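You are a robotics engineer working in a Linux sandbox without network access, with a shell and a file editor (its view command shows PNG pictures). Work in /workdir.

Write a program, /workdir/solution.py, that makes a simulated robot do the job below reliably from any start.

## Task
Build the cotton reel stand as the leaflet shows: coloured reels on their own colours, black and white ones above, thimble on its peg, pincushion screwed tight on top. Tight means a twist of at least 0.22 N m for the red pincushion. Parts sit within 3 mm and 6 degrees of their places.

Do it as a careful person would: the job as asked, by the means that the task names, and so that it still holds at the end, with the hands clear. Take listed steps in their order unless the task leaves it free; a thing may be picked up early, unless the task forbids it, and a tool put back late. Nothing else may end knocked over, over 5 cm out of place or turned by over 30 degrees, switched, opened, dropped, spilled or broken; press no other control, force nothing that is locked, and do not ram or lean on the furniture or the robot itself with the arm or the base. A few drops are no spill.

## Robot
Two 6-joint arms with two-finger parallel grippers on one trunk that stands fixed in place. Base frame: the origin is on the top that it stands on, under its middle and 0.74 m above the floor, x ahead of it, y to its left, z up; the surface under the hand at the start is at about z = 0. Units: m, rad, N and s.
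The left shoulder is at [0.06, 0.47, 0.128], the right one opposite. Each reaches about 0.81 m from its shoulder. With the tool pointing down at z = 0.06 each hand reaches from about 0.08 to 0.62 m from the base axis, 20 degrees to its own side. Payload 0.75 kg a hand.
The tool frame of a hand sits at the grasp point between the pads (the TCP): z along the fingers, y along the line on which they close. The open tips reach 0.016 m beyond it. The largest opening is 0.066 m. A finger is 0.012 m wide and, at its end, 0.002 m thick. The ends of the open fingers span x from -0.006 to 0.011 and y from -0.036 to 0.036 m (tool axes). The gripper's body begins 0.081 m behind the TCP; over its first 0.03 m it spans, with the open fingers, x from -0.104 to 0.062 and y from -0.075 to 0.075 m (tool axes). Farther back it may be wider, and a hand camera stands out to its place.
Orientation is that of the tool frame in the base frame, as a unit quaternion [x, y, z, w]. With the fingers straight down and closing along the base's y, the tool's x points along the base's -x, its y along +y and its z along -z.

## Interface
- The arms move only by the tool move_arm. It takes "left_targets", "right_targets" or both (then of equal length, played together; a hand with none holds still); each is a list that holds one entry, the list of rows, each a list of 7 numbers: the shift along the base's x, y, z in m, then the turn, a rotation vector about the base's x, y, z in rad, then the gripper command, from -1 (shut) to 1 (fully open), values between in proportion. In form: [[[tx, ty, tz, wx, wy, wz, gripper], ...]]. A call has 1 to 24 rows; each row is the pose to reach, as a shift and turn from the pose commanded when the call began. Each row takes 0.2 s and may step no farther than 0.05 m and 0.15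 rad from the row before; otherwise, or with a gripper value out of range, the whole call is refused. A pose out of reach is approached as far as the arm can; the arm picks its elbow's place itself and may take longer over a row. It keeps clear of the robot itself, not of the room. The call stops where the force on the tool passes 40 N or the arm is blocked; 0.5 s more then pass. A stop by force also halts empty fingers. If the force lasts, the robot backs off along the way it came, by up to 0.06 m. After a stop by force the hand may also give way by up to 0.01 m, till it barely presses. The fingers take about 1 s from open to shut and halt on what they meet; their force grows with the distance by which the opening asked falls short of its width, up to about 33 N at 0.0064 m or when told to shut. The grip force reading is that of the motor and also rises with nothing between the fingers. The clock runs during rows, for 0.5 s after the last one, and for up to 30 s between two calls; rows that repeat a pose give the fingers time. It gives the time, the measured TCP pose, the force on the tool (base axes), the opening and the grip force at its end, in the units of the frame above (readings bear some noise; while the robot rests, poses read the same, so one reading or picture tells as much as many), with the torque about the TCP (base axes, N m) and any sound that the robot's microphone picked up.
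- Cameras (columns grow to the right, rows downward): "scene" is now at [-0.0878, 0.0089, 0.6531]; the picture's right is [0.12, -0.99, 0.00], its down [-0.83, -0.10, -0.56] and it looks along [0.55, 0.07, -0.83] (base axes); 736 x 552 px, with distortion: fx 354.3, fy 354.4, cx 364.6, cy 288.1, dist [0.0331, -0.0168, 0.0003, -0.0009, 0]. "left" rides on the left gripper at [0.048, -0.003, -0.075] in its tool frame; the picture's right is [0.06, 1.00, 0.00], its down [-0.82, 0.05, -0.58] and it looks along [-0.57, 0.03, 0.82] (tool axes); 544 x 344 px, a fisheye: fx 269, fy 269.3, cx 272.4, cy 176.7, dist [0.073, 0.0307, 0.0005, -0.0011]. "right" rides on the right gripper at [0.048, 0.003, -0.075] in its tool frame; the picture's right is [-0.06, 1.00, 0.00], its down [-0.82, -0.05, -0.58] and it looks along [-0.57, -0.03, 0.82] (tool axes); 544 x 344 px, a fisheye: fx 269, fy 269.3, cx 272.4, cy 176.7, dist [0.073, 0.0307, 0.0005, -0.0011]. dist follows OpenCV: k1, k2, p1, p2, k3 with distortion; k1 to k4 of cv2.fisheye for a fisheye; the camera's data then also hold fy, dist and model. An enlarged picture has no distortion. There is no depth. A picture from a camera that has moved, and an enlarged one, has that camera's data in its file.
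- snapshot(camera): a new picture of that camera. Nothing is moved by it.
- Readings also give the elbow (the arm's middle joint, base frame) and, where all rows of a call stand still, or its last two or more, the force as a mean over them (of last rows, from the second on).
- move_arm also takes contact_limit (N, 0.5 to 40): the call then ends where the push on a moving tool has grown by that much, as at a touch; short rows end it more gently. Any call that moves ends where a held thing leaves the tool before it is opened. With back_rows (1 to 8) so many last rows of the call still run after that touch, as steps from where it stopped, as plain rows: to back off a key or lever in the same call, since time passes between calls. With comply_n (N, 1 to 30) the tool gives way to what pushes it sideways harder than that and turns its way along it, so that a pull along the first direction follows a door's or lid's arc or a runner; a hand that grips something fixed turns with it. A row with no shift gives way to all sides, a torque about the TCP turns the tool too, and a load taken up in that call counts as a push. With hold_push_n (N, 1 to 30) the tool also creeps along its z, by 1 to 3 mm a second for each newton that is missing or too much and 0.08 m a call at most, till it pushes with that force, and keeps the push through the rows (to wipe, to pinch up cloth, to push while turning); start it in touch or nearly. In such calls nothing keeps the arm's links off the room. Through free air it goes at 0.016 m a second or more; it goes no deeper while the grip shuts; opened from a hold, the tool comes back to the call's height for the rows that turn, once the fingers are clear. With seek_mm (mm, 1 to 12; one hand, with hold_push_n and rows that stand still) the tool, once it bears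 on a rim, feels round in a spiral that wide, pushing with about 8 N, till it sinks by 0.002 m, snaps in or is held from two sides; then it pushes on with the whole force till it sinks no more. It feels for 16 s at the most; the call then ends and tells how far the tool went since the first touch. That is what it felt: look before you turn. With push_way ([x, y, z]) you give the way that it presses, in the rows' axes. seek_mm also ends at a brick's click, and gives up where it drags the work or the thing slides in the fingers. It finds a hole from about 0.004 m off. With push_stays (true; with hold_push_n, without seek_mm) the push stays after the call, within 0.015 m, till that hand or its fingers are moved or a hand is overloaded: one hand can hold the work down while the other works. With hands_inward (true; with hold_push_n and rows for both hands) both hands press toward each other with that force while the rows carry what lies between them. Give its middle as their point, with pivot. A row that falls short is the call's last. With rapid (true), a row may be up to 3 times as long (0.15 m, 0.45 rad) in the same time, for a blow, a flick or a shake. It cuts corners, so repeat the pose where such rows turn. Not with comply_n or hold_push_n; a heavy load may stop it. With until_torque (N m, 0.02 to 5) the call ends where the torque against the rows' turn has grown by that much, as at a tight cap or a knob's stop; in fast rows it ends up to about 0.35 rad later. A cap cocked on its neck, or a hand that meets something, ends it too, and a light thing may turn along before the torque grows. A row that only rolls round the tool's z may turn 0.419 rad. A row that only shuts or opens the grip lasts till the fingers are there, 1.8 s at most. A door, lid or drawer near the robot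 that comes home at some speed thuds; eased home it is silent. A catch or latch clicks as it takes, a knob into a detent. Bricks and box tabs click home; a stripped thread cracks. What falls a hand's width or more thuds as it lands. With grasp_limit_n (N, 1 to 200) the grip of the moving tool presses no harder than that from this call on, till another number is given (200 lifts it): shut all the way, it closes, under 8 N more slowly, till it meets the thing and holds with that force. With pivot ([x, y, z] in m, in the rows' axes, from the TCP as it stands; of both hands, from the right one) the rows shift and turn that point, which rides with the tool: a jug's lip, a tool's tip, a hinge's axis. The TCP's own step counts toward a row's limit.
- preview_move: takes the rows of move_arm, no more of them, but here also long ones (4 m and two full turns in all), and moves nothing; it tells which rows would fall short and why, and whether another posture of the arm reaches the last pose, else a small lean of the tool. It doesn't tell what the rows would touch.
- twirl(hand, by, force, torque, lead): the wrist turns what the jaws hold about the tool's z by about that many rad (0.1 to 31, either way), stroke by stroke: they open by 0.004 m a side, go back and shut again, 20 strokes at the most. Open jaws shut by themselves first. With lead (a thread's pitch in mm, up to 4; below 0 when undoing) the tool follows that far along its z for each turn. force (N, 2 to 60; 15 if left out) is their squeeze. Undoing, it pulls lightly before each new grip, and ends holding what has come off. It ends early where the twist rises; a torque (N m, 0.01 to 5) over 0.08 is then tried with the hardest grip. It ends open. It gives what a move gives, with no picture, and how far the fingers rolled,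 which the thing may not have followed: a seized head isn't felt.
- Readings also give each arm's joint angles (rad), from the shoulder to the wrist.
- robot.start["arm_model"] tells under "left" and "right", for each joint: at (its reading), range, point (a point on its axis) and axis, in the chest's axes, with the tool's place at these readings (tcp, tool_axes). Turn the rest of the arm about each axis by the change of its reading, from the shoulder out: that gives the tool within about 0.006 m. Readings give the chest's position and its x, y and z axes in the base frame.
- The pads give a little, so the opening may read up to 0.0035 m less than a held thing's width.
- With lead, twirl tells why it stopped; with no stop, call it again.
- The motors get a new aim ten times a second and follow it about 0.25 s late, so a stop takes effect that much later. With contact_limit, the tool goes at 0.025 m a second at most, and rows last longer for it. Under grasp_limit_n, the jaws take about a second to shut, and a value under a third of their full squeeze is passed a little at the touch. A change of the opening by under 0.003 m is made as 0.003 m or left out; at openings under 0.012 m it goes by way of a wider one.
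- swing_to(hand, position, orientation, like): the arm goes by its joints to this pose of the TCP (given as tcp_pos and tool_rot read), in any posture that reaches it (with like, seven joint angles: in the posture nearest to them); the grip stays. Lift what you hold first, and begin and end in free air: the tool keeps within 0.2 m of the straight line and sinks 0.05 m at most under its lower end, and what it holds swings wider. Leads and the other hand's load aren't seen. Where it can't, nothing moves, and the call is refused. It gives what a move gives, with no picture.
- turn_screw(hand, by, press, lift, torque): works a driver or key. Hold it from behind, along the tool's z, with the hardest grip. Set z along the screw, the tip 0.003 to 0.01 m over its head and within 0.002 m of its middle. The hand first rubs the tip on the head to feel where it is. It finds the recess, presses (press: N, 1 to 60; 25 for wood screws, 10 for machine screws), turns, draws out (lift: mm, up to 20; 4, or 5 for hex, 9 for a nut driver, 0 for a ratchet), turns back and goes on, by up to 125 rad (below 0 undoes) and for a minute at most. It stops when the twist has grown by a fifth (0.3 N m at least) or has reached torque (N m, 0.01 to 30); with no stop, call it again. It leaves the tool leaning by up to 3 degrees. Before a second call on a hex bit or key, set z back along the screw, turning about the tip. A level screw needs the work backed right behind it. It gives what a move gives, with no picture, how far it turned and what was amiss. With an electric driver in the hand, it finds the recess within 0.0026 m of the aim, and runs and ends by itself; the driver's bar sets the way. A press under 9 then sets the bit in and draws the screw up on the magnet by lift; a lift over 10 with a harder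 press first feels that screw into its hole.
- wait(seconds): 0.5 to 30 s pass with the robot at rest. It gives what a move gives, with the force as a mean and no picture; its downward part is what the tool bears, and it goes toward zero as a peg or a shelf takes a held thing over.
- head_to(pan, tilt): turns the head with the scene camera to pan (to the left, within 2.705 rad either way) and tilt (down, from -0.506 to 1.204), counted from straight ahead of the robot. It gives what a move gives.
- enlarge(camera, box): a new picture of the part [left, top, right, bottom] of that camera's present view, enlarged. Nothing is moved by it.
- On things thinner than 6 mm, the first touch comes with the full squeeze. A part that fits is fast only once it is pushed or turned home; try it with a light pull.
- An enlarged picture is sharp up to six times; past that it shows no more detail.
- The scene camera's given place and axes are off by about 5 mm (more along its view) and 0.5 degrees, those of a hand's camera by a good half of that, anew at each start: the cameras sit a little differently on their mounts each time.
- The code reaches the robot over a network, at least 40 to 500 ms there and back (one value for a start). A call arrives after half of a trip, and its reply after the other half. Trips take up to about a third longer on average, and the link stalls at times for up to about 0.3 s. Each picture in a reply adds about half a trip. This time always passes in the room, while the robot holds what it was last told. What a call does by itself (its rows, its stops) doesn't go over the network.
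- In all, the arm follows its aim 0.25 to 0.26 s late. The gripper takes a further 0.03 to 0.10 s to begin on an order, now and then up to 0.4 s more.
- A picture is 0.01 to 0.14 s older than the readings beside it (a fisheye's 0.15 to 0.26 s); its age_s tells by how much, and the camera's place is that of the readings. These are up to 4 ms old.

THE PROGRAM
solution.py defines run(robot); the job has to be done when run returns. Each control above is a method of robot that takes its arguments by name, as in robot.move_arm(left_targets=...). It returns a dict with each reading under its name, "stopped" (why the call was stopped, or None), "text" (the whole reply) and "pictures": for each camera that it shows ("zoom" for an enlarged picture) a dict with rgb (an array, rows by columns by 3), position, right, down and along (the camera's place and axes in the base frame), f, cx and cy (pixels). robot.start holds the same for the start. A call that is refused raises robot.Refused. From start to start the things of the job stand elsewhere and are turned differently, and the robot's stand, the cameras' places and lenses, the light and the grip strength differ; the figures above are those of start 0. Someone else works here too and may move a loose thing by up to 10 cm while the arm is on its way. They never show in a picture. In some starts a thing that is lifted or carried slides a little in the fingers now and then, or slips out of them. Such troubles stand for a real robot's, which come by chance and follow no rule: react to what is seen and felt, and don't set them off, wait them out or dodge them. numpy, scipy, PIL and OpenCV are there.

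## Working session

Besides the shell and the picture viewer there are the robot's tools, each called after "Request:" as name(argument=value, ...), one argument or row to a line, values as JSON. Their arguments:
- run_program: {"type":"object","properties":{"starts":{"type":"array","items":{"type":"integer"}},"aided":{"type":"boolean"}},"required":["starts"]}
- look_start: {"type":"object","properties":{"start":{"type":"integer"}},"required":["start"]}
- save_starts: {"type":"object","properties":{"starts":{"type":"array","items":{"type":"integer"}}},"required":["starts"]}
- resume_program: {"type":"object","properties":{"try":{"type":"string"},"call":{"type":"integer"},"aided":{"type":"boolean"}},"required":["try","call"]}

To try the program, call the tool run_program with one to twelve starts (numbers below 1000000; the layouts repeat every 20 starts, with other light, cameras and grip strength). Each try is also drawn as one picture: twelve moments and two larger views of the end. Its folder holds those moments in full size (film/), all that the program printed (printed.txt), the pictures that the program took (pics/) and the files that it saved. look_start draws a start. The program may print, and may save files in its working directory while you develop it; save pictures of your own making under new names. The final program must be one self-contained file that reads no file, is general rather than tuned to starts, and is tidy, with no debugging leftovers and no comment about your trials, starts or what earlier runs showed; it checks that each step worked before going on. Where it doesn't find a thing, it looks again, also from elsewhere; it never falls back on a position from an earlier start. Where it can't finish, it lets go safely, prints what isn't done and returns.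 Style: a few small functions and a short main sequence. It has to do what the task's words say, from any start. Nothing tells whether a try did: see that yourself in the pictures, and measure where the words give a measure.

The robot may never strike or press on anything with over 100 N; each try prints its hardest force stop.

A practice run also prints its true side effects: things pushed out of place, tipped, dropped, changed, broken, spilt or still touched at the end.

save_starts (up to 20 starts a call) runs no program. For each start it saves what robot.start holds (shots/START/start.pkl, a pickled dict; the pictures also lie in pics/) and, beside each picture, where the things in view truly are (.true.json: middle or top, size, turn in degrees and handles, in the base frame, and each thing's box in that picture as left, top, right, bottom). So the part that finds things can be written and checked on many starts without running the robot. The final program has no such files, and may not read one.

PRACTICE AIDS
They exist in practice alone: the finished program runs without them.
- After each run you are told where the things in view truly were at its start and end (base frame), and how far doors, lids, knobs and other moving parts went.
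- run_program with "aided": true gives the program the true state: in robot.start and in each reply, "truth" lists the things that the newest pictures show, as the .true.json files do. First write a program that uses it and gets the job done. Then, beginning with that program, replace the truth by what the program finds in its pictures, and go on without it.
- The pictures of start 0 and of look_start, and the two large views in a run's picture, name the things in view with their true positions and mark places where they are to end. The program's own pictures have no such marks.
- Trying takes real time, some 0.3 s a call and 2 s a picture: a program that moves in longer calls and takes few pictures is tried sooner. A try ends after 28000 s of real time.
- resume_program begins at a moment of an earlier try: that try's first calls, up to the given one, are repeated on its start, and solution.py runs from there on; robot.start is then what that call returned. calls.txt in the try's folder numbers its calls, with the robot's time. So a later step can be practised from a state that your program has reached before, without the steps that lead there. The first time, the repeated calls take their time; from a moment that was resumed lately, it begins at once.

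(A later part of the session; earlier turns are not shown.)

View /tmp/m.png

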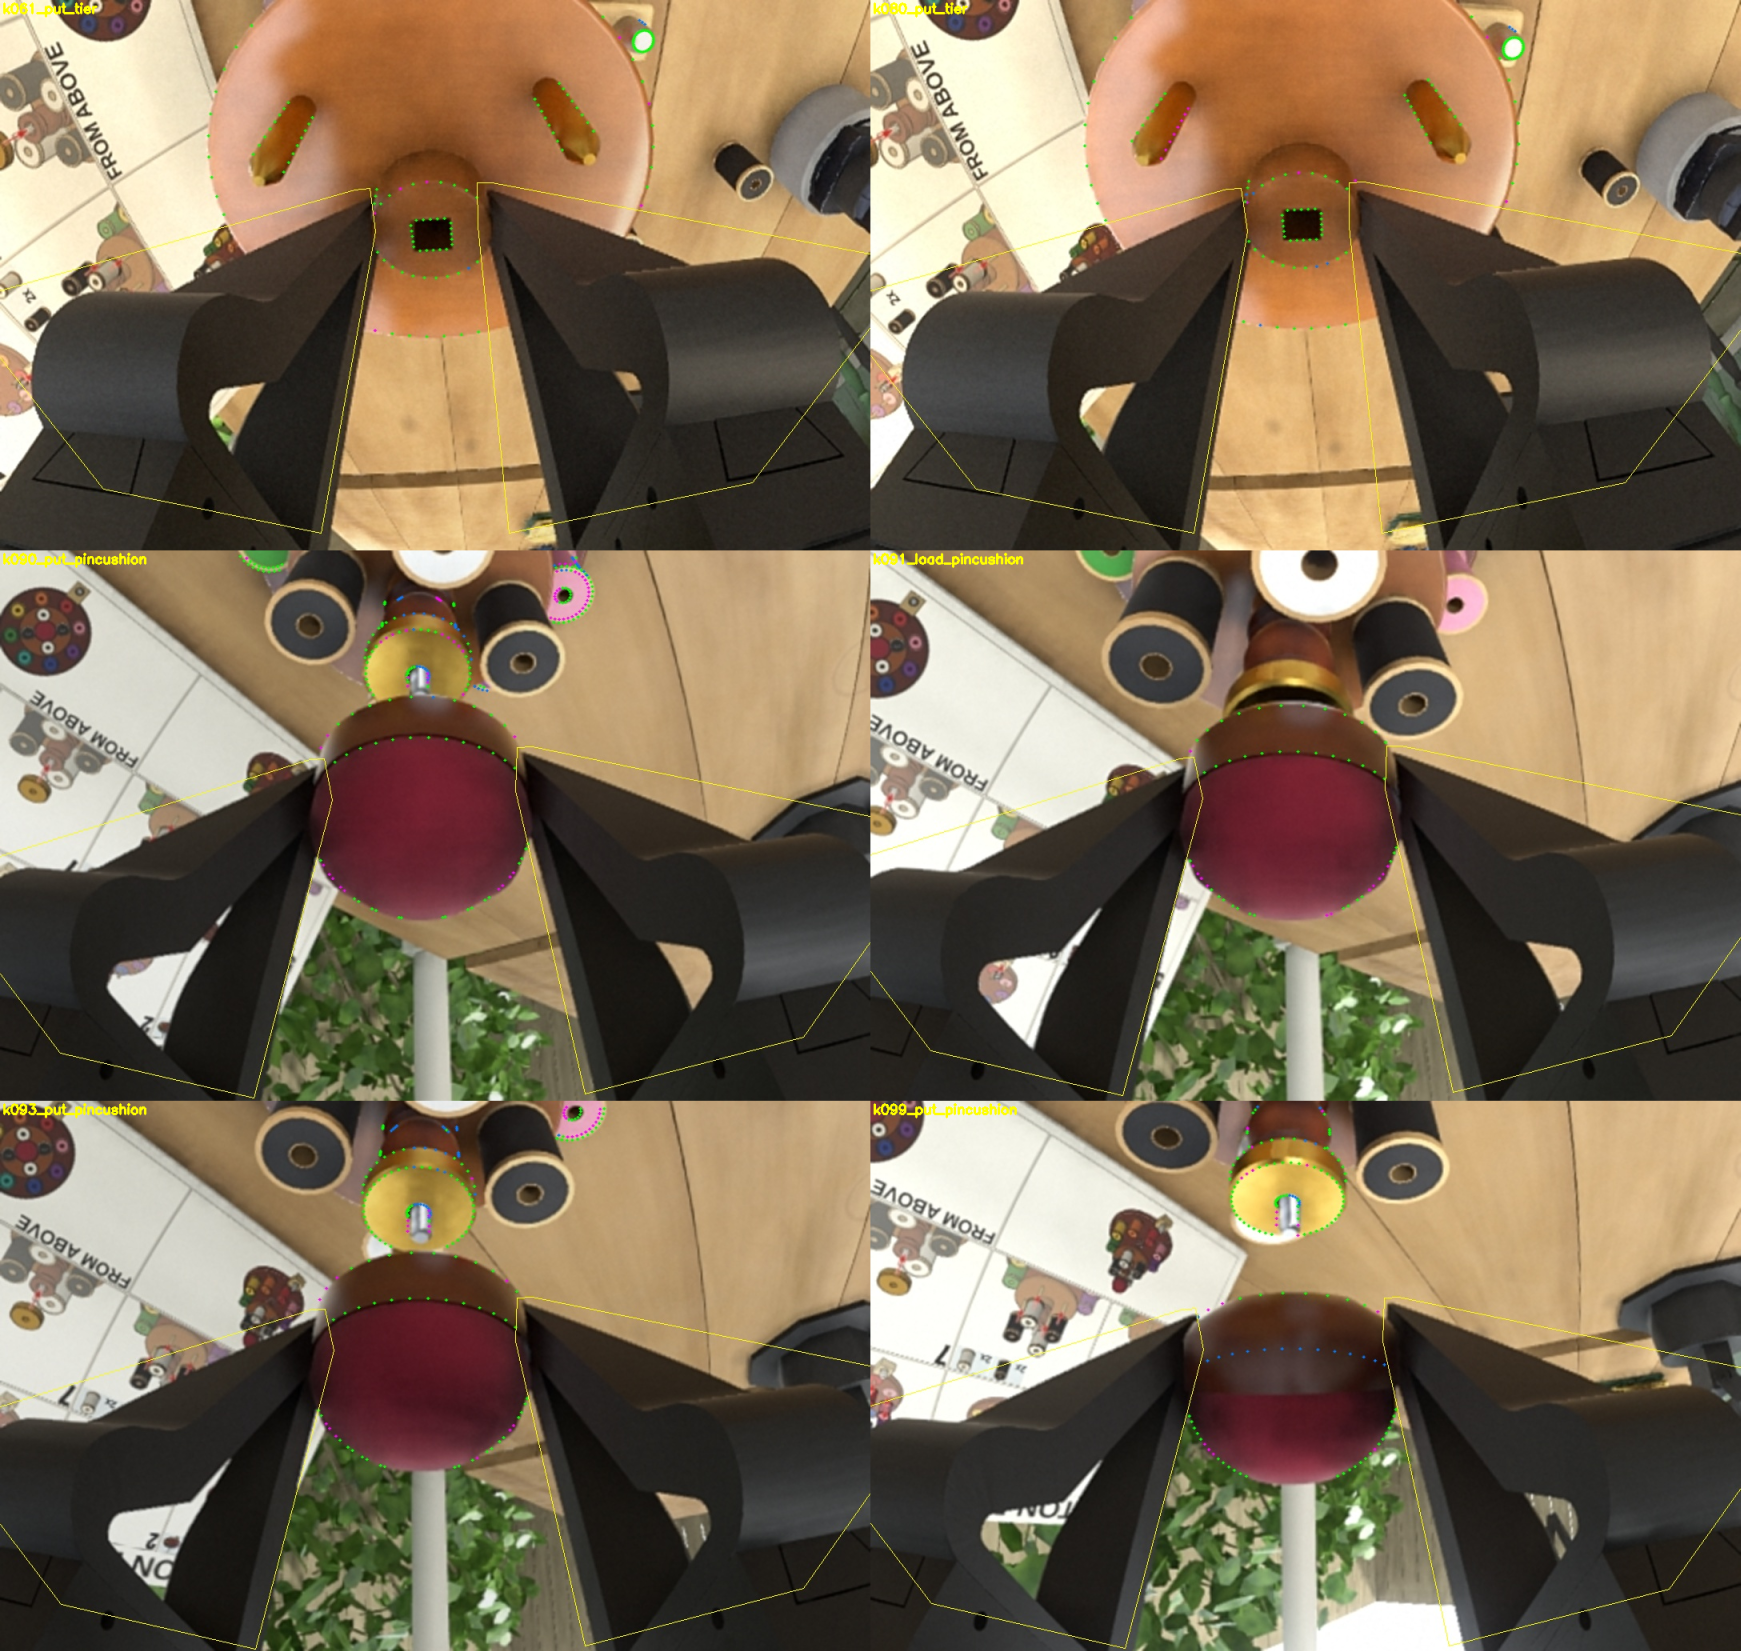

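```bash
cd /workdir; wc -l dev/*.py | tail -30; cat dev/job.py
```

```text
    68 dev/devlog.py
     5 dev/ed.py
   386 dev/job.py
    99 dev/kin.py
    12 dev/mk_layouts.py
    21 dev/mk_layouts2.py
    31 dev/mk_random.py
    74 dev/mock.py
    14 dev/mont.py
    12 dev/moves.py
   188 dev/parts.py
   133 dev/plan.py
    12 dev/plot.py
     7 dev/st.py
    12 dev/stats.py
   171 dev/survey.py
    23 dev/t_col.py
    21 dev/t_feas.py
    26 dev/t_find.py
    21 dev/t_load.py
    18 dev/t_spots.py
    20 dev/t_sur.py
   288 dev/vis.py
    17 dev/x_collect.py
    44 dev/x_prev.py
     7 dev/x_res.py
    46 dev/x_screw.py
    21 dev/x_servo.py
    27 dev/x_stroke.py
  2585 total
from cell import *


# ---------------------------------------------------------------- handling the parts

SQUEEZE = 25
PITCHES = [20, 10, 0, 28, 36, 44, 50, -15, -36, -44, 70, 90, -90, 135, -135]


def sight(cell, arm, thing, reach):
    """Find a thing again with the hand's camera."""
    view, before = arm.look(), thing.pose
    spin = 0.05 if thing.kind.square else 1e-4 if before[2, 2] > 0.9 else 0.15
    lift = 0.001 if before[2, 3] < 0.02 else 0.002
    spread = [0.005, 0.005, lift, 0.005, 0.005, spin]
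    thing.pose, score, _ = locate(view, thing.kind, before, spread, reach, cell.things(thing))
    log('sight', thing.kind.name, arm.hand, score, mm(gap(thing.pose, before)), keep('sight ' + thing.kind.name, view, [(thing.kind, thing.pose, cell.things(thing))])) # dev
    if score < 0.22:
        raise Trouble(f'the {thing.kind.name} is not where it was')


def close_on(arm, thing, goal, squeeze=SQUEEZE):
    """Bring the open fingers exactly to their goal and shut them. Gives the thing's pose in the tool frame."""
    kind = thing.kind
    arm.line(goal)
    arm.settle(goal, kind.pad, 0.0015)
    if gap(arm.tool(), goal)[2] > 0.009:
        log('  off', mm(gap(arm.tool(), goal))) # dev
        raise Trouble(f'the fingers did not get round the {kind.name}')
    arm.grip(0, grasp_limit_n=squeeze)
    log('  at', mm(gap(arm.tool(), goal)), 'width', arm.width * 1e3, arm.reply[arm.hand + '_finger_force']) # dev
    if abs(arm.width + 0.002 - kind.width) > 0.005:
        raise Trouble(f'the {kind.name} was not gripped')
    held = inverse(arm.tool()) @ thing.pose
    return pose([0, -apply(held, UP * kind.grip)[1], 0]) @ held


def pick(cell, arm, thing, pitch):
    """Take a part from the table."""
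    kind, held = thing.kind, holding(thing.kind, np.radians(pitch))
    log('pick', kind.name, arm.hand, pitch) # dev
    thing.pose = best_turn(arm, kind, thing.pose, held, cell.posts())[1]
    arm.opening = min(kind.width + ROOM_TO_GRIP, WIDEST)
    cell.travel(arm, backed_off(thing.pose @ inverse(held)))
    cell.vain.append(thing.middle())
    sight(cell, arm, thing, 0.012)
    goal = thing.pose @ inverse(held)
    for distance in (0.02, 0.006):
        arm.line(backed_off(goal, distance))
    arm.load = Thing(kind, close_on(arm, thing, goal))
    cell.vain.pop()
    cell.loose.remove(thing)
    arm.line(backed_off(goal))


def between_fingers(kind, T):
    """Whether a part's axis, at this pose in the tool frame, passes between the pads."""
    x, _, z = apply(T, np.outer(np.linspace(0, kind.height, 15), UP)).T
    return np.any((abs(x - 0.004) < 0.01) & (z < 0.016))


def find_slid(view, load, blockers):
    """The best fit of a held part, wherever it may have slid and tipped between the fingers."""
    weight, pad = np.diag(1 / np.square([0.004, 0.001, 0.004, 0.03, 0.12, 0.03])), load.kind.pad
    fits = [(pose(pad + [x, 0, z], [0, tip, 0]) @ pose(-pad) @ load.pose, 0, None) for tip in np.radians(range(-72, 73, 12))
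            for x in np.arange(-0.016, 0.017, 0.004) for z in np.arange(-0.016, 0.025, 0.004)]
    for count, spreads in ((None, (5,)), (60, (5, 4, 3)), (10, (4, 3, 2.5, 2, 1.5, 1.5, 1.5))):
        fits = [refine(view, load.kind, T, T, weight, blockers, spreads) for T, _, _ in fits[:count]]
        fits = sorted((fit for fit in fits if between_fingers(load.kind, fit[0])), key=lambda fit: -fit[1])
    return fits[:1]


def check_load(cell, arm, view):
    """See how the part sits in the fingers. Says whether it was made out, and whether it has slid or tipped by much."""
    load, eye, back = arm.load, view.eye, inverse(arm.tool())
    view.eye, blockers = back @ eye, [Thing(base.kind, back @ base.pose) for base in cell.bases.values()]
    T, score, _ = locate(view, load.kind, load.pose, [0.0015, 0.001, 0.0015, 0.02, 0.03, 0.02], 0.003, blockers)
    firm = score # dev
    if score < 0.58:
        T, score, _ = max([(T, score + 0.08, None), *find_slid(view, load, blockers)], key=lambda fit: fit[1])
    view.eye, change = eye, gap(T, load.pose)
    log('  load', firm, score, mm(change), 'w', arm.width * 1e3, keep('load ' + load.kind.name, view, [(load.kind, arm.tool() @ T, list(cell.bases.values()))]) if firm < 0.45 else '') # dev
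    if score < 0.3:
        return False, False
    load.pose = T
    return True, np.linalg.norm(change[:3]) > 0.005 or np.linalg.norm(change[3:]) > 0.09


def aim_at(cell, arm, step, view, watched):
    """The step's seat as it lies from the hand, found in the same picture as the held part."""
    base = cell.bases[step.base]
    blockers = [Thing(arm.load.kind, arm.held()), *cell.things(base)]
    spread = [0.001, 0.001, 0.0007, 0.003, 0.003, 0.035 if step.base is TIER else 0.01]
    T, score, _ = locate(view, base.kind, base.pose, spread, 0.002, blockers)
    log('  stand', score, mm(gap(T @ step.seat, cell.seat(step))), keep('put ' + step.kind.name, view, [(step.kind, blockers[0].pose, []), (base.kind, T, blockers)])) # dev
    if score < 0.3 and not watched:
        raise Trouble('the stand is not where it was')
    return flat(T @ step.seat) if score > 0.25 else cell.seat(step)


def height_over(arm, place):
    return arm.held()[2, 3] - place[2, 3]


def line_up(arm, place, height):
    """Bring the held part's underside to just above this height over the place."""
    goal = place @ inverse(arm.load.pose)
    for more in (0.009, 0.004):
        arm.line(raised(goal, height + more))
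    arm.settle(raised(goal, height), arm.load.pose[:3, 3], 0.0007)
    log('  over', mm(gap(arm.held(), raised(place, height)))) # dev


def slide_down(cell, arm, place, rise):
    """Lower the held part along its peg, stage by stage. Says whether it got to its seat."""
    goal = place @ inverse(arm.load.pose)
    for height in np.linspace(rise, -0.001, int(rise / 0.024) + 2)[1:]:
        arm.line(raised(goal, height), 0.005, free=False)
        log('  down', mm(gap(arm.held(), raised(place, height))), np.array(arm.reply[arm.hand + '_force'])) # dev
        if height_over(arm, place) > height + 0.01:
            return False
    if height_over(arm, place) > 0.0015:
        arm.line(raised(goal, -0.003 - height_over(arm, place)), 0.005, free=False)
    check_load(cell, arm, arm.look())
    log('  seat', mm(gap(arm.held(), place))) # dev
    x, y, z, *tilt, _ = gap(arm.held(), place)
    return z < min(0.004, rise / 2) and np.hypot(x, y) < 0.007 and np.hypot(*tilt) < min(12 * rise, 0.2)


def put_on(cell, arm, step):
    """Bring the held part over its peg and lower it onto its seat."""
    for attempt in range(8):
        place = best_turn(arm, step.kind, cell.seat(step), arm.load.pose, cell.posts(), step.hover)[1]
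        if place is None:
            raise Trouble(f'the {step.kind.name} is held askew')
        turn = inverse(cell.seat(step)) @ place
        cell.travel(arm, raised(place @ inverse(arm.load.pose), step.hover))
        watched, view = cell.watch_stand(arm), arm.look()
        seen, slid = check_load(cell, arm, view)
        if attempt and not seen:
            break
        if slid:
            continue
        place = aim_at(cell, arm, step, view, watched) @ turn
        feel = pose(turned(UP * 2.4 * attempt)[0] * 0.0012 * (attempt > 2))
        line_up(arm, feel @ place, step.rise)
        if slide_down(cell, arm, feel @ place, step.rise):
            return place
        arm.line(raised(arm.tool(), step.hover - height_over(arm, place)), 0.01, free=False)
    raise Trouble(f'the {step.kind.name} does not go on')


def let_go(cell, arm, kind, place):
    """Open the fingers as far as there is room and lift them off the part. Gives the pose in which it stays."""
    openings = [min(kind.width + more, WIDEST) for more in (0.024, 0.018, 0.013, ROOM_TO_LET_GO)]
    arm.load = None
    roomy = (width for width in openings if clearance(arm.body(arm.joints, hand_spheres(width)), cell.posts()) > 0.003)
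    arm.grip(next(roomy, openings[-1]))
    arm.line(raised(arm.tool(), 0.033), 0.01)
    view = arm.look()
    spread = [0.003, 0.003, 0.0015, 0.01, 0.01, 0.05 if kind.square or place[2, 2] < 0.9 else 1e-3]
    T, score, _ = locate(view, kind, place, spread, 0.005, cell.things())
    log('  check', score, mm(gap(T, place)), 'open', arm.opening * 1e3, keep('check ' + kind.name, view, [(kind, T, cell.things())])) # dev
    if score < 0.2:
        raise Trouble(f'the {kind.name} did not stay')
    return T


def put_down(cell, arm, rests):
    """Put the held part on the table, in the first of these poses that the hand can bring it to."""
    kind = arm.load.kind
    for _ in range(3):
        places = (best_turn(arm, kind, rest, arm.load.pose, cell.posts(), 0.05)[1] for rest in rests)
        place = next((place for place in places if place is not None), None)
        if place is None:
            raise Trouble(f'there is no room to put the {kind.name} down')
        cell.travel(arm, raised(place @ inverse(arm.load.pose), 0.035))
        if not check_load(cell, arm, arm.look())[1]:
            break
    line_up(arm, place, 0.002)
    arm.line(raised(place @ inverse(arm.load.pose), -0.002), 0.005, free=False)
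    log('  put down', mm(gap(arm.held(), place))) # dev
    cell.loose.append(Thing(kind, nudged(place, gap(let_go(cell, arm, kind, place), place) * [1, 1, 0, 0, 0, 1])))
    cell.withdraw(arm)


def next_move(cell, step):
    """The part to take next, its grip, and where to put it down if it can't go straight to its seat."""
    kind, posts, stops = step.kind, cell.posts(), None
    takings = {thing: grips(cell.arms, kind, thing.pose, posts, PITCHES) for thing in cell.loose if thing.kind is kind}
    puttings = grips(cell.arms, kind, cell.seat(step), posts, PITCHES[:6], step.hover)
    ways = {grip: (merit, None) for grip, merit in puttings.items()}
    for _ in range(4):
        moves = [(merits[grip] + ways[grip][0], thing, grip)
                 for thing, merits in takings.items() for grip in merits if grip in ways]
        if moves:
            _, thing, grip = max(moves, key=lambda move: move[0])
            return thing, grip, ways[grip][1]
        stops = stops or [(rest, grips(cell.arms, kind, rest, posts, PITCHES)) for rest in cell.free_rests(kind)]
        further = [(merits[grip] + merits[onward] + ways[onward][0], grip, rest) for rest, merits in stops
                   for onward in merits if onward in ways for grip in merits]
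        ways = {grip: (merit, rest) for merit, grip, rest in sorted(further, key=lambda way: way[0])} | ways
    raise Trouble(f'the {kind.name} cannot be brought to its place')


def fetch(cell, step):
    """Get the step's part into a hand that can put it on, by way of free spots if need be."""
    for _ in range(6):
        thing, (arm, pitch), rest = next_move(cell, step)
        pick(cell, arm, thing, pitch)
        if rest is None:
            return arm
        put_down(cell, arm, [rest])
    raise Trouble(f'the {step.kind.name} does not get into the right hand')


# ---------------------------------------------------------------- screwing the pincushion down

STROKE_STEP, TIGHT = 0.11, 0.38


def screwed(T, axis, angle):
    """Pose T turned clockwise about the upright line through a point."""
    return pose(axis, -UP * angle) @ pose(-axis) @ T


def turning_room(cell, arm, T, sense):
    """How far the hand can turn about the rod from pose T; sense 1 is clockwise."""
    spheres, posts, angle = hand_spheres(WIDEST), cell.posts(cell.bases.get(CUSHION)), 0
    while angle < 2.5:
        q = arm.posture(screwed(raised(T, 0.005), cell.stand.pose[:3, 3], sense * (angle + 1.5 * STROKE_STEP)))
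        if not arm.allows(q) or clearance(arm.body(q, spheres), posts) < 0.005:
            break
        angle += STROKE_STEP
    return angle


def circle(arm, T, axis, first, last, **options):
    """Take the hand round an upright axis, between two angles from pose T. Says whether it got there."""
    angles = np.linspace(first, last, int(abs(last - first) / STROKE_STEP) + 2)[1:]
    return arm.follow([arm.joints_for(screwed(T, axis, angle)) for angle in angles], **options)


def stroke(arm, held, angle):
    """Turn the gripped pincushion, bearing down a little. Says whether it ran freely."""
    start = arm.tool() @ held # dev
    done = circle(arm, raised(arm.tool(), -0.001), (arm.tool() @ held)[:3, 3], 0, angle, free=False, until_torque=0.12)
    log('  stroke', angle, done, mm(gap(arm.tool() @ held, start)), 'twist', arm.twist(), 'F', np.array(arm.reply[arm.hand + '_force']), 'w', arm.width * 1e3) # dev
    return done


def tighten(arm, held, room):
    """Creep on till the wrist bears the full twist. Says whether it came to that."""
    start = arm.tool()
    for angle in np.arange(0.04, min(room, 0.9), 0.035):
        arm.follow([arm.joints_for(screwed(start, (start @ held)[:3, 3], angle))], free=False)
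        log('  creep', angle, arm.twist(), mm(gap(arm.tool(), start)), 'w', arm.width * 1e3) # dev
        if arm.twist() > TIGHT and arm.send([arm.aim]) and arm.twist() > TIGHT - 0.04:
            arm.follow([arm.joints], free=False)
            return True
    return False


def go_back(arm, place, held, angle):
    """Open the fingers and take them round the pincushion, to this angle from their middle pose."""
    middle = raised(place @ inverse(held), 0.002)
    arm.grip(WIDEST)
    circle(arm, middle, place[:3, 3], -gap(arm.tool(), middle)[5], angle)


def best_stroke(cell):
    """The arm, grip and middle pose for long strokes with an upright hand, and how far they reach either way."""
    strokes, cushion = [], cell.bases[CUSHION]
    for arm in cell.arms:
        for pitch in np.radians([0, 5, 10, 15, 20, 25, 32]):
            held = holding(CUSHION, pitch)
            place = best_turn(arm, CUSHION, cushion.pose, held, cell.posts(cushion), 0.035)[1]
            if place is not None:
                back, on = (turning_room(cell, arm, place @ inverse(held), sense) for sense in (-1, 1))
                strokes.append((min(back + on, 3) - 3 * pitch, arm, held, place, back, on))
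    if not strokes:
        raise Trouble('no hand can turn the pincushion')
    return max(strokes, key=lambda option: option[0])[1:]


def screw_down(cell):
    """Turn the pincushion stroke by stroke till it sits on the washer and is tight."""
    save_state(cell, 19) # dev
    cushion, snug = cell.bases[CUSHION], False
    arm, held, cushion.pose, back, on = best_stroke(cell)
    log('screw', arm.hand, np.degrees(np.arccos(-held[2, 2])), back, on) # dev
    arm.opening = WIDEST
    cell.travel(arm, raised(cushion.pose @ inverse(held), 0.035))
    sight(cell, arm, cushion, 0.012)
    arm.line(raised(cushion.pose @ inverse(held), 0.002))
    go_back(arm, cushion.pose, held, -back)
    for _ in range(int(45 / (back + on + 0.1)) + 6):
        sight(cell, arm, cushion, 0.006)
        cushion.pose = flat(cushion.pose)
        log('  height', cushion.pose[2, 3] * 1e3) # dev
        snug = snug and cushion.pose[2, 3] < WASHER_TOP + 0.002
        start = screwed(cushion.pose @ inverse(held), cushion.pose[:3, 3], -back)
        gripped = close_on(arm, cushion, start, 200 if snug else SQUEEZE)
        tight = snug and tighten(arm, gripped, back + on)
        snug = not snug and not stroke(arm, gripped, back + on)
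        go_back(arm, cushion.pose, held, 0 if tight else -back)
        if tight:
            arm.line(raised(arm.tool(), 0.033), 0.01)
            return
    raise Trouble('the pincushion does not get tight')


# ---------------------------------------------------------------- the job

def fit_part(cell, step):
    """Put a step's part on its seat and see that it stays there."""
    if step not in cell.steps:
        return
    save_state(cell, len(STEPS) - len(cell.steps)) # dev
    if not any(thing.kind is step.kind for thing in cell.loose):
        cell.search(step.kind)
    for thing in cell.loose:
        if thing.kind is step.kind and np.linalg.norm(gap(thing.pose, cell.seat(step))[:3]) < 0.006:
            log('it is on its seat already') # dev
            cell.loose.remove(thing)
            return cell.add(step)
    arm = fetch(cell, step)
    place = put_on(cell, arm, step)
    if step.kind is CUSHION:
        save_state(cell, 18) # dev
        held, arm.load = arm.load.pose, None
        stroke(arm, held, turning_room(cell, arm, arm.tool(), 1))
        go_back(arm, place, held, 0)
    T = let_go(cell, arm, step.kind, place)
    if np.linalg.norm(T[:3, 3] - place[:3, 3]) > 0.006:
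        raise Trouble(f'the {step.kind.name} is off its seat')
    cell.add(step)
    cell.withdraw(arm)


def start_afresh(cell):
    """Empty the hands and look where everything is."""
    for arm in cell.arms:
        if arm.parked and not arm.load:
            continue
        arm.send([arm.aim])
        if arm.load and arm.width < arm.load.kind.width - 0.008:
            arm.load = None
        if not arm.load and arm.opening == 0:
            arm.grip(arm.width + ROOM_TO_GRIP)
        cell.withdraw(arm)
    cell.survey()
    for arm in cell.arms:
        if arm.load:
            put_down(cell, arm, cell.free_rests(arm.load.kind))


def persist(cell, action, *arguments):
    """Do something, starting afresh whenever it goes wrong. Says whether it got done."""
    for attempt in range(8):
        try:
            if attempt:
                start_afresh(cell)
            action(cell, *arguments)
            return True
        except Exception as trouble:
            print(f'Setback: {trouble}.')
            log('TROUBLE', repr(trouble), 'call', cell.robot.n) # dev
            if not isinstance(trouble, Trouble): import traceback; log(traceback.format_exc()) # dev
            save_state(cell, 100 * (attempt + 1) + len(STEPS) - len(cell.steps)) # dev
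    return False


def run(robot):
    robot = Counted(robot) # dev
    cell = Cell(robot)
    done = (persist(cell, Cell.survey)
            and all(persist(cell, Cell.calibrate, arm) for arm in cell.arms)
            and all(persist(cell, fit_part, step) for step in STEPS)
            and persist(cell, screw_down))
    if not persist(cell, start_afresh):
        print('The hands may not be clear.')
    if done:
        print('The stand is built and the pincushion is tight.')
    else:
        print('Not done:', ', '.join([step.kind.name for step in cell.steps] + ['tightening the pincushion']))
```

```bash
cd /workdir; cat dev/cell.py dev/plan.py
```

```text
from plan import *


# ---------------------------------------------------------------- what is known of the table

ROBOT_POSTS = np.array([[-0.02, 0, 0.045, 0.7], [0, 0, 0.06, 0.05]])


class Cell:
    """The robot and the things before it: the stand as far as it is built, the loose parts and the rest."""

    def __init__(self, robot):
        self.robot, self.arms = robot, [Arm(robot, hand) for hand in ('left', 'right')]
        self.bases, self.loose, self.others, self.steps, self.vain = {}, [], [], list(STEPS), []
        self.stand, self.scene, self.scene_error, self.first_tones = None, None, np.eye(4), None

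    def things(self, without=None):
        return [thing for thing in [*self.bases.values(), *self.loose, *self.others] if thing is not without]

    def posts(self, without=None):
        bases = [[*arm.chain.shoulder[:2], r, top] for arm in self.arms for r, top in ((0.115, 0.02), (0.07, 0.17))]
        return np.vstack([ROBOT_POSTS, bases, *[thing.posts() for thing in self.things(without)]])

    def seat(self, step):
        return self.bases[step.base].pose @ step.seat

    def add(self, step):
        """Take note of a part that has been put on. The tier and the pincushion can still move, so they are kept apart."""
        self.steps.remove(step)
        if step.kind in (TIER, CUSHION):
            self.bases[step.kind] = Thing(copy.deepcopy(step.kind), self.seat(step))
        else:
            self.bases[step.base].kind.include(step.kind, step.seat, with_edges=step.base is FOOT)

    def move_stand(self, T):
        shift = flat(T, 0) @ inverse(self.stand.pose)
        for base in self.bases.values():
            base.pose = shift @ base.pose

    def withdraw(self, arm):
        """Rise straight up till the hand and what it holds are clear of the things round them."""
        start, spheres, posts, height = arm.tool(), spheres_of(arm), self.posts(), 0
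        while clearance(arm.body(arm.posture(raised(start, height)), spheres), posts) < 0.012:
            if height > 0.2 or not arm.allows(arm.posture(raised(start, height + 0.01))):
                break
            height += 0.01
        if height:
            arm.line(raised(start, height + 0.004), 0.012, free=arm.load is None)

    def travel(self, arm, T, margin=0.02):
        """Bring a hand to a pose, after parking the other one."""
        for other in self.arms:
            if other is not arm and not other.parked:
                self.park(other)
        arm.parked = False
        way = route(arm, arm.joints_for(T), self.posts(), margin)
        for leg in legs(arm, way) if arm.load else [way]:
            arm.follow(leg, pace=0.6 if arm.load else 1)

    def park(self, arm):
        goal = arm.joints_for(pointing([0.3, arm.chain.shoulder[1], 0.28], 0, 0.25))
        arm.follow(route(arm, goal, self.posts()) if self.stand else [lifted(arm, arm.joints, 0.26, 0.57), goal])
        arm.parked = True

    def overview(self):
        for arm in self.arms:
            if not arm.parked:
                self.park(arm)
        size = self.scene.size
        view = Overview([self.enlarge(np.array([left, top]) * size, 0.283 * size)
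                         for top in np.linspace(0.235, 0.706, 3) for left in np.linspace(0, 0.717, 4)])
        view.eye = self.scene_error @ view.read
        return view

    def enlarge(self, corner, size):
        box = np.round(np.r_[corner, np.add(corner, size)]).astype(int)
        return View(self.robot.enlarge(camera='scene', box=box.tolist())['pictures']['zoom'])

    def find_stand(self):
        """Turn the head till the foot shows. As it is known to stand flat, it also calibrates the scene camera."""
        for pan, tilt in ((0, 1.0), (0, 0.85), (0.35, 1.0), (-0.35, 1.0)):
            self.robot.head_to(pan=pan, tilt=tilt)
            self.scene = View(self.robot.snapshot(camera='scene')['pictures']['scene'])
            view = self.overview()
            T, score, _ = find_foot(view, FOOT)
            if score > 0.4:
                self.stand = self.bases[FOOT] = Thing(copy.deepcopy(FOOT), flat(T, 0))
                self.scene_error, self.first_tones = self.stand.pose @ inverse(T), view.tones.astype(np.float16)
                self.first_data = view.data # dev
                return
        raise Trouble('the foot was not found')

    def survey(self):
        """Find the stand, the leaflet and the loose parts anew."""
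        if not self.stand:
            self.find_stand()
        view, above = self.overview(), [base for base in self.bases.values() if base is not self.stand]
        guesses = self.stand.pose, flat(find_foot(view, self.stand.kind)[0], 0)
        fits = [locate(view, self.stand.kind, T, [0.01, 0.01, 1e-4, 1e-4, 1e-4, 0.1], 0.02, above) for T in guesses]
        T, score, _ = max(fits, key=lambda fit: fit[1])
        log('survey foot', [round(float(f[1]), 2) for f in fits], mm(gap(T, self.stand.pose))) # dev
        if score < 0.25:
            raise Trouble('the stand was not found')
        self.move_stand(T)
        hidden = [thing for thing in self.loose
                  if any(base.hides(thing.middle()[None], view) for base in self.bases.values())]
        self.loose, self.others = [], find_leaflet(view) or self.others
        self.loose = [thing for score, thing in self.spot(view, self.missing(), self.first_tones) if score > 0.27]
        for thing in hidden:
            if thing.kind in self.missing() and not self.failures(thing):
                self.loose.append(thing)
        log('survey', len(self.loose), 'missing', [k.name for k in self.missing()], keep('map', view, [(t.kind, t.pose, []) for t in self.things()])) # dev

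    def missing(self):
        """The kinds of the parts that are still needed, but neither known to lie about nor in a hand."""
        kinds = [step.kind for step in self.steps]
        for thing in self.loose + [arm.load for arm in self.arms if arm.load]:
            kinds.remove(thing.kind)
        return kinds

    def failures(self, thing):
        """How often a hand has gone for a part there in vain."""
        return sum(np.linalg.norm(thing.middle() - point) < 0.02 for point in self.vain)

    def spot(self, view, kinds, *before):
        """Scores and things for the kinds that show in a view from above."""
        seats = [Thing(step.kind, self.seat(step)) for step in self.steps[:1] if step.kind in kinds]
        finds = find_parts(view, kinds, self.things(), seats, before)
        return [(score - 0.1 * self.failures(thing), thing) for score, thing in finds]

    def search(self, kind):
        """Look for a missing part again, with the head's camera and then with those of the hands from round the stand."""
        finds = self.spot(self.overview(), [kind], self.first_tones)
        for pitch, yaw, arm in itertools.product((0, 0.4), (1, -1, 0), self.arms):
            T = self.viewpoint(arm, yaw, pitch, 0.04, 0.29)
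            if T is not None and all(score < 0.45 for score, _ in finds):
                self.travel(arm, T, margin=0.03)
                view = Overview([arm.look()])
                finds += self.spot(view, [kind])
                log(' search', arm.hand, yaw, pitch, [round(float(s), 2) for s, _ in finds], keep('search', view, [(kind, t.pose, []) for _, t in finds])) # dev
        if not finds:
            raise Trouble(f'no {kind.name} was found')
        self.loose.append(max(finds, key=lambda find: find[0])[1])

    def watch_stand(self, arm):
        """Follow small moves of the stand with the scene camera. Says whether the arm left enough of it in view."""
        size = self.scene.size / 4.5
        middle = self.scene.pixels(apply(self.stand.pose, [0, 0, 0.04]))
        view = self.enlarge(np.clip(middle - size / 2, 0, self.scene.size - size), size)
        view.eye = self.scene_error @ view.read
        body = arm.body(arm.joints, spheres_of(arm))
        for part in (body[:-8], np.r_[body[5:6], body[-8:]]):
            corners = part[:, None, :3] + (part[:, None, 3:] + 0.002) * np.r_[np.eye(3), -np.eye(3)] * 1.2
            view.covers.append(cv2.convexHull(view.pixels(corners.reshape(-1, 3)).astype(np.float32))[:, 0])
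        if len(visible_edges(view, self.stand.kind, self.stand.pose, self.things(self.stand))[0]) < 35:
            log(' watch blind') # dev
            return False
        spread = [0.005, 0.005, 1e-4, 1e-4, 1e-4, 0.05]
        T, score, _ = locate(view, self.stand.kind, self.stand.pose, spread, 0.012, self.things(self.stand))
        log(' watch', score, mm(gap(T, self.stand.pose)), keep('watch', view, [(self.stand.kind, T, self.things(self.stand))])) # dev
        if score < 0.25:
            raise Trouble('the stand is not where it was')
        self.move_stand(T)
        return True

    def calibrate(self, arm):
        """Look at the foot from several sides to learn where the hand and its camera truly are."""
        foot, calibration, good = self.stand.pose, arm.calibration, 0
        for yaw, pitch in np.radians([(0, 15), (55, 5), (35, 30), (0, 35), (-35, 30), (-55, 5), (0, 0), (0, 20)]):
            T = self.viewpoint(arm, yaw, pitch, 0.05 if good < 2 else 0.025)
            if T is None:
                continue
            self.travel(arm, T, margin=0.04 if good < 2 else 0.02)
            view = arm.look()
            H = calibration.slopes(view, foot[:3, 3])
            spread = np.sqrt(np.diag(H @ calibration.cover @ H.T)) + 0.002
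            T, score, information = locate(view, FOOT, foot, spread, min(2.5 * spread[:3].max(), 0.06), self.loose)
            log(' cal', arm.hand, score, mm(gap(T, foot)), keep('cal', view, [(FOOT, T, self.loose)])) # dev
            if score > 0.45:
                calibration.update(view, T, foot, information)
                good += 1
        log(' state', calibration.state * 1e3) # dev
        if good < 3:
            raise Trouble(f'the {arm.hand} hand does not see the foot')

    def viewpoint(self, arm, yaw, pitch, room, nearest=0.21):
        """The nearest safe pose from which the hand's camera sees the foot; yaw counts from the way that the arm points."""
        yaw += np.arctan2(*(self.stand.pose[:2, 3] - arm.chain.shoulder[:2])[::-1])
        ray = pointing([0, 0, 0], yaw, pitch + 0.38)[:3, 2]
        for distance in np.arange(nearest, 0.45, 0.015):
            T = pointing(self.stand.pose[:3, 3] - distance * ray, yaw, pitch) @ pose([-0.048, 0, 0.075])
            q = arm.posture(T)
            if arm.allows(q) and clearance(arm.body(q, hand_spheres(WIDEST)), self.posts()) > room:
                return T

    def free_rests(self, kind, without=None):
        """Poses in which a part could rest on the table with room round it, those nearest to both arms first."""
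        grid, posts, spots = np.mgrid[0.1:0.47:0.02, -0.34:0.35:0.02].reshape(2, -1).T, self.posts(without), []
        room = (np.linalg.norm(grid[:, None] - posts[:, :2], axis=2) - posts[:, 2]).min(axis=1)
        room -= max(kind.radius, kind.height / 2)
        reach = np.max([np.linalg.norm(grid - arm.chain.shoulder[:2], axis=1) for arm in self.arms], axis=0)
        for i in np.argsort(np.maximum(reach, 0.52) - 2 * np.minimum(room, 0.07)):
            if room[i] > 0.02 and len(spots) < 12 and all(np.linalg.norm(grid[i] - spot) > 0.05 for spot in spots):
                spots.append(grid[i])
        return [pose([*spot, 0], UP * yaw) @ rest for rest in kind.rests for spot in spots
                for yaw in np.radians(range(0, 360, 30) if rest[2, 2] < 0.9 else [0, 30, 60] if kind.square else [0])]
from arm import *


# ---------------------------------------------------------------- planning

ROOM_TO_GRIP, ROOM_TO_LET_GO = 0.016, 0.008
LINE_OF_SIGHT = np.array([[0.03, 0, -0.022], [0.03, 0, -0.04], [0.039, 0, -0.056]])


def hand_spheres(opening, load=None):
    """The hand, and a thing that it holds, as rows of x, y, z and radius in the tool frame."""
    rows = [[0.048, 0, -0.078, 0.02], [-0.05, 0, -0.11, 0.026], [-0.08, 0, -0.11, 0.026]]
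    rows += [[0, 0, z, 0.042] for z in (-0.14, -0.17, -0.2)]
    rows += [[x, y, -0.102, 0.024] for x in (-0.012, 0.012) for y in np.linspace(-0.057, 0.057, 7)]
    for z in (0.013, 0.007, 0, -0.008, -0.018, -0.03, -0.045, -0.062):
        r, back, front = (np.interp(-z, [-0.016, 0.034, 0.055], sizes)
                          for sizes in ([0.0015, 0.01, 0.015], [-0.001, -0.005, -0.01], [0.0105, 0.02, 0.022]))
        rows += [[x, side * (opening / 2 + r), z, r] for x in (back + r, front - r) for side in (-1, 1)]
    if load:
        r, height = load.kind.radius, load.kind.height
        rings = [(r, height)] + [(inner, 0) for inner in np.arange(r, 0, -0.011)]
        rims = [[r * np.cos(a), r * np.sin(a), z] for r, z in rings for a in np.arange(0, 2 * np.pi, 0.009 / r)]
        rows += [[*point, 0] for point in apply(load.pose, rims)]
    return np.array(rows)


def spheres_of(arm):
    return hand_spheres(arm.width if arm.load else arm.opening, arm.load)


def clearance(spheres, posts):
    """How far the spheres stay from the posts and the table."""
    aside = np.hypot(spheres[:, :1] - posts[:, 0], spheres[:, 1:2] - posts[:, 1]) - posts[:, 2]
    above = spheres[:, 2:3] - posts[:, 3]
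    away = np.where((aside > 0) & (above > 0), np.hypot(aside, above), np.maximum(aside, above))
    return min((away.min(axis=1) - spheres[:, 3]).min(), 4 * (spheres[:, 2] - spheres[:, 3]).min())


def holding(kind, pitch):
    """The pose of a part in the tool frame when it is gripped at this pitch."""
    return pose(kind.pad) @ inverse(pointing(UP * kind.grip, 0, pitch))


def backed_off(T, distance=0.075):
    return nudged(T, np.r_[distance * unit(UP - T[:3, 2]), 0, 0, 0])


def best_turn(arm, kind, place, held, posts, rise=None):
    """The merit and pose of the best of the part's equal turns at a place; rise is given for putting it down."""
    spheres = hand_spheres(kind.width + (ROOM_TO_LET_GO if rise else ROOM_TO_GRIP))
    best, back = (-np.inf, None), inverse(held)
    for part in place @ kind.turns:
        T = part @ back
        if T[2, 2] > -0.55 or abs(T[2, 1]) > 0.27:
            continue
        postures = [arm.posture(there) for there in (T, raised(T, rise) if rise else backed_off(T))]
        if all(map(arm.allows, postures)) and abs(postures[1] - postures[0]).max() < 1.2:
            room = min(clearance(arm.body(q, spheres), posts) for q in postures)
            q = postures[0]
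            merit = min(room, 0.007) + 0.1 * min(room, 0.025) - 0.0015 * abs(q[3]) - 0.001 * abs(q[5]) - 0.01 * abs(T[2, 1])
            merit -= 0.006 * max(0.9 - postures[1][2], 0)
            merit += 0.3 * min(clearance(np.c_[apply(T, LINE_OF_SIGHT), [0.008] * 3], posts), 0)
            if room > (0.002 if rise else 0.001) and merit > best[0]:
                best = merit, part
    return best


def grips(arms, kind, place, posts, pitches, rise=None):
    """The merits of all arms and pitches with which a part can be taken from, or put on, a place."""
    options = {(arm, pitch): best_turn(arm, kind, place, holding(kind, np.radians(pitch)), posts, rise)[0]
               for arm in arms for pitch in pitches}
    return {key: merit - 0.0001 * abs(key[1] - pitches[0]) for key, merit in options.items() if merit > -np.inf}


def lifted(arm, q, height, reach):
    """A posture with the tool at least that high and the wrist at most that far from the shoulder."""
    T = arm.tool(q)
    T[2, 3] = max(T[2, 3], height)
    wrist = apply(T, [0, 0, -arm.chain.lengths[2]]) - arm.chain.shoulder
    out, limit = np.hypot(*wrist[:2]), np.sqrt(max(reach ** 2 - wrist[2] ** 2, 0.02))
    T[:2, 3] += wrist[:2] * (np.clip(out, 0.14, limit) / out - 1)
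    return np.clip(arm.posture(T), arm.low, arm.high)


def route(arm, goal, posts, margin=0.02):
    """Postures that lead to the goal posture clear of everything, as low as that allows."""
    spheres, start = spheres_of(arm), arm.joints

    def room_at(q):
        return min(clearance(arm.body(q, spheres), posts), arm.leeway(q) + 0.01)

    ends = [(arm.chain.forward(q)[:3, 3], room_at(q) - 0.002) for q in (start, goal)]

    def spare(way, least):
        """The share of the wanted clearance that a way keeps, which is less near tight ends."""
        share = 1
        for a, b in zip([start, *way], [*way, goal]):
            for q in np.linspace(a, b, int(abs(b - a).max() / 0.04) + 2)[1:]:
                at = arm.chain.forward(q)[:3, 3]
                wanted = min(margin, *(room + 0.2 * np.linalg.norm(at - end) for end, room in ends))
                share = min(share, 1 + (room_at(q) - wanted) / max(wanted, 0.004))
                if share <= least:
                    return share
        return share

    middle = (start + goal) / 2
    plain = [np.array([lifted(arm, q, height, limit) for q, limit in ((start, 0.585), (middle, reach), (goal, 0.585))])
             for height in (0, 0.13, 0.17, 0.21, 0.25, 0.29, 0.33) for reach in (0.585, 0.45, 0.35)]
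    best, share, chance = None, -np.inf, np.random.default_rng(0)
    for turn in range(400):
        if turn < len(plain):
            way = plain[turn]
        else:
            way = np.clip(best + chance.normal(0, 0.2, (3, 6)) * (chance.random((3, 6)) < 0.3), arm.low, arm.high)
        found = spare(way, share)
        if found > share:
            best, share = way, found
        if share > 0.9:
            break
    if turn >= len(plain): log(' route', turn, share) # dev
    if share < 0.3:
        raise Trouble(f'there is no clear way for the {arm.hand} arm')
    return [*best, 0.9 * goal + 0.1 * best[-1], goal]


def legs(arm, way):
    """The way with a halt shortly before its end, so that the arm's sag is known where room gets tight."""
    end = arm.chain.forward(way[-1])[:3, 3]
    for i in reversed(range(len(way))):
        for q in np.linspace(way[i], way[i - 1] if i else arm.joints, 20):
            if np.linalg.norm(arm.chain.forward(q)[:3, 3] - end) > 0.09:
                return [way[:i] + [q], way[i:]]
    return [way]
```

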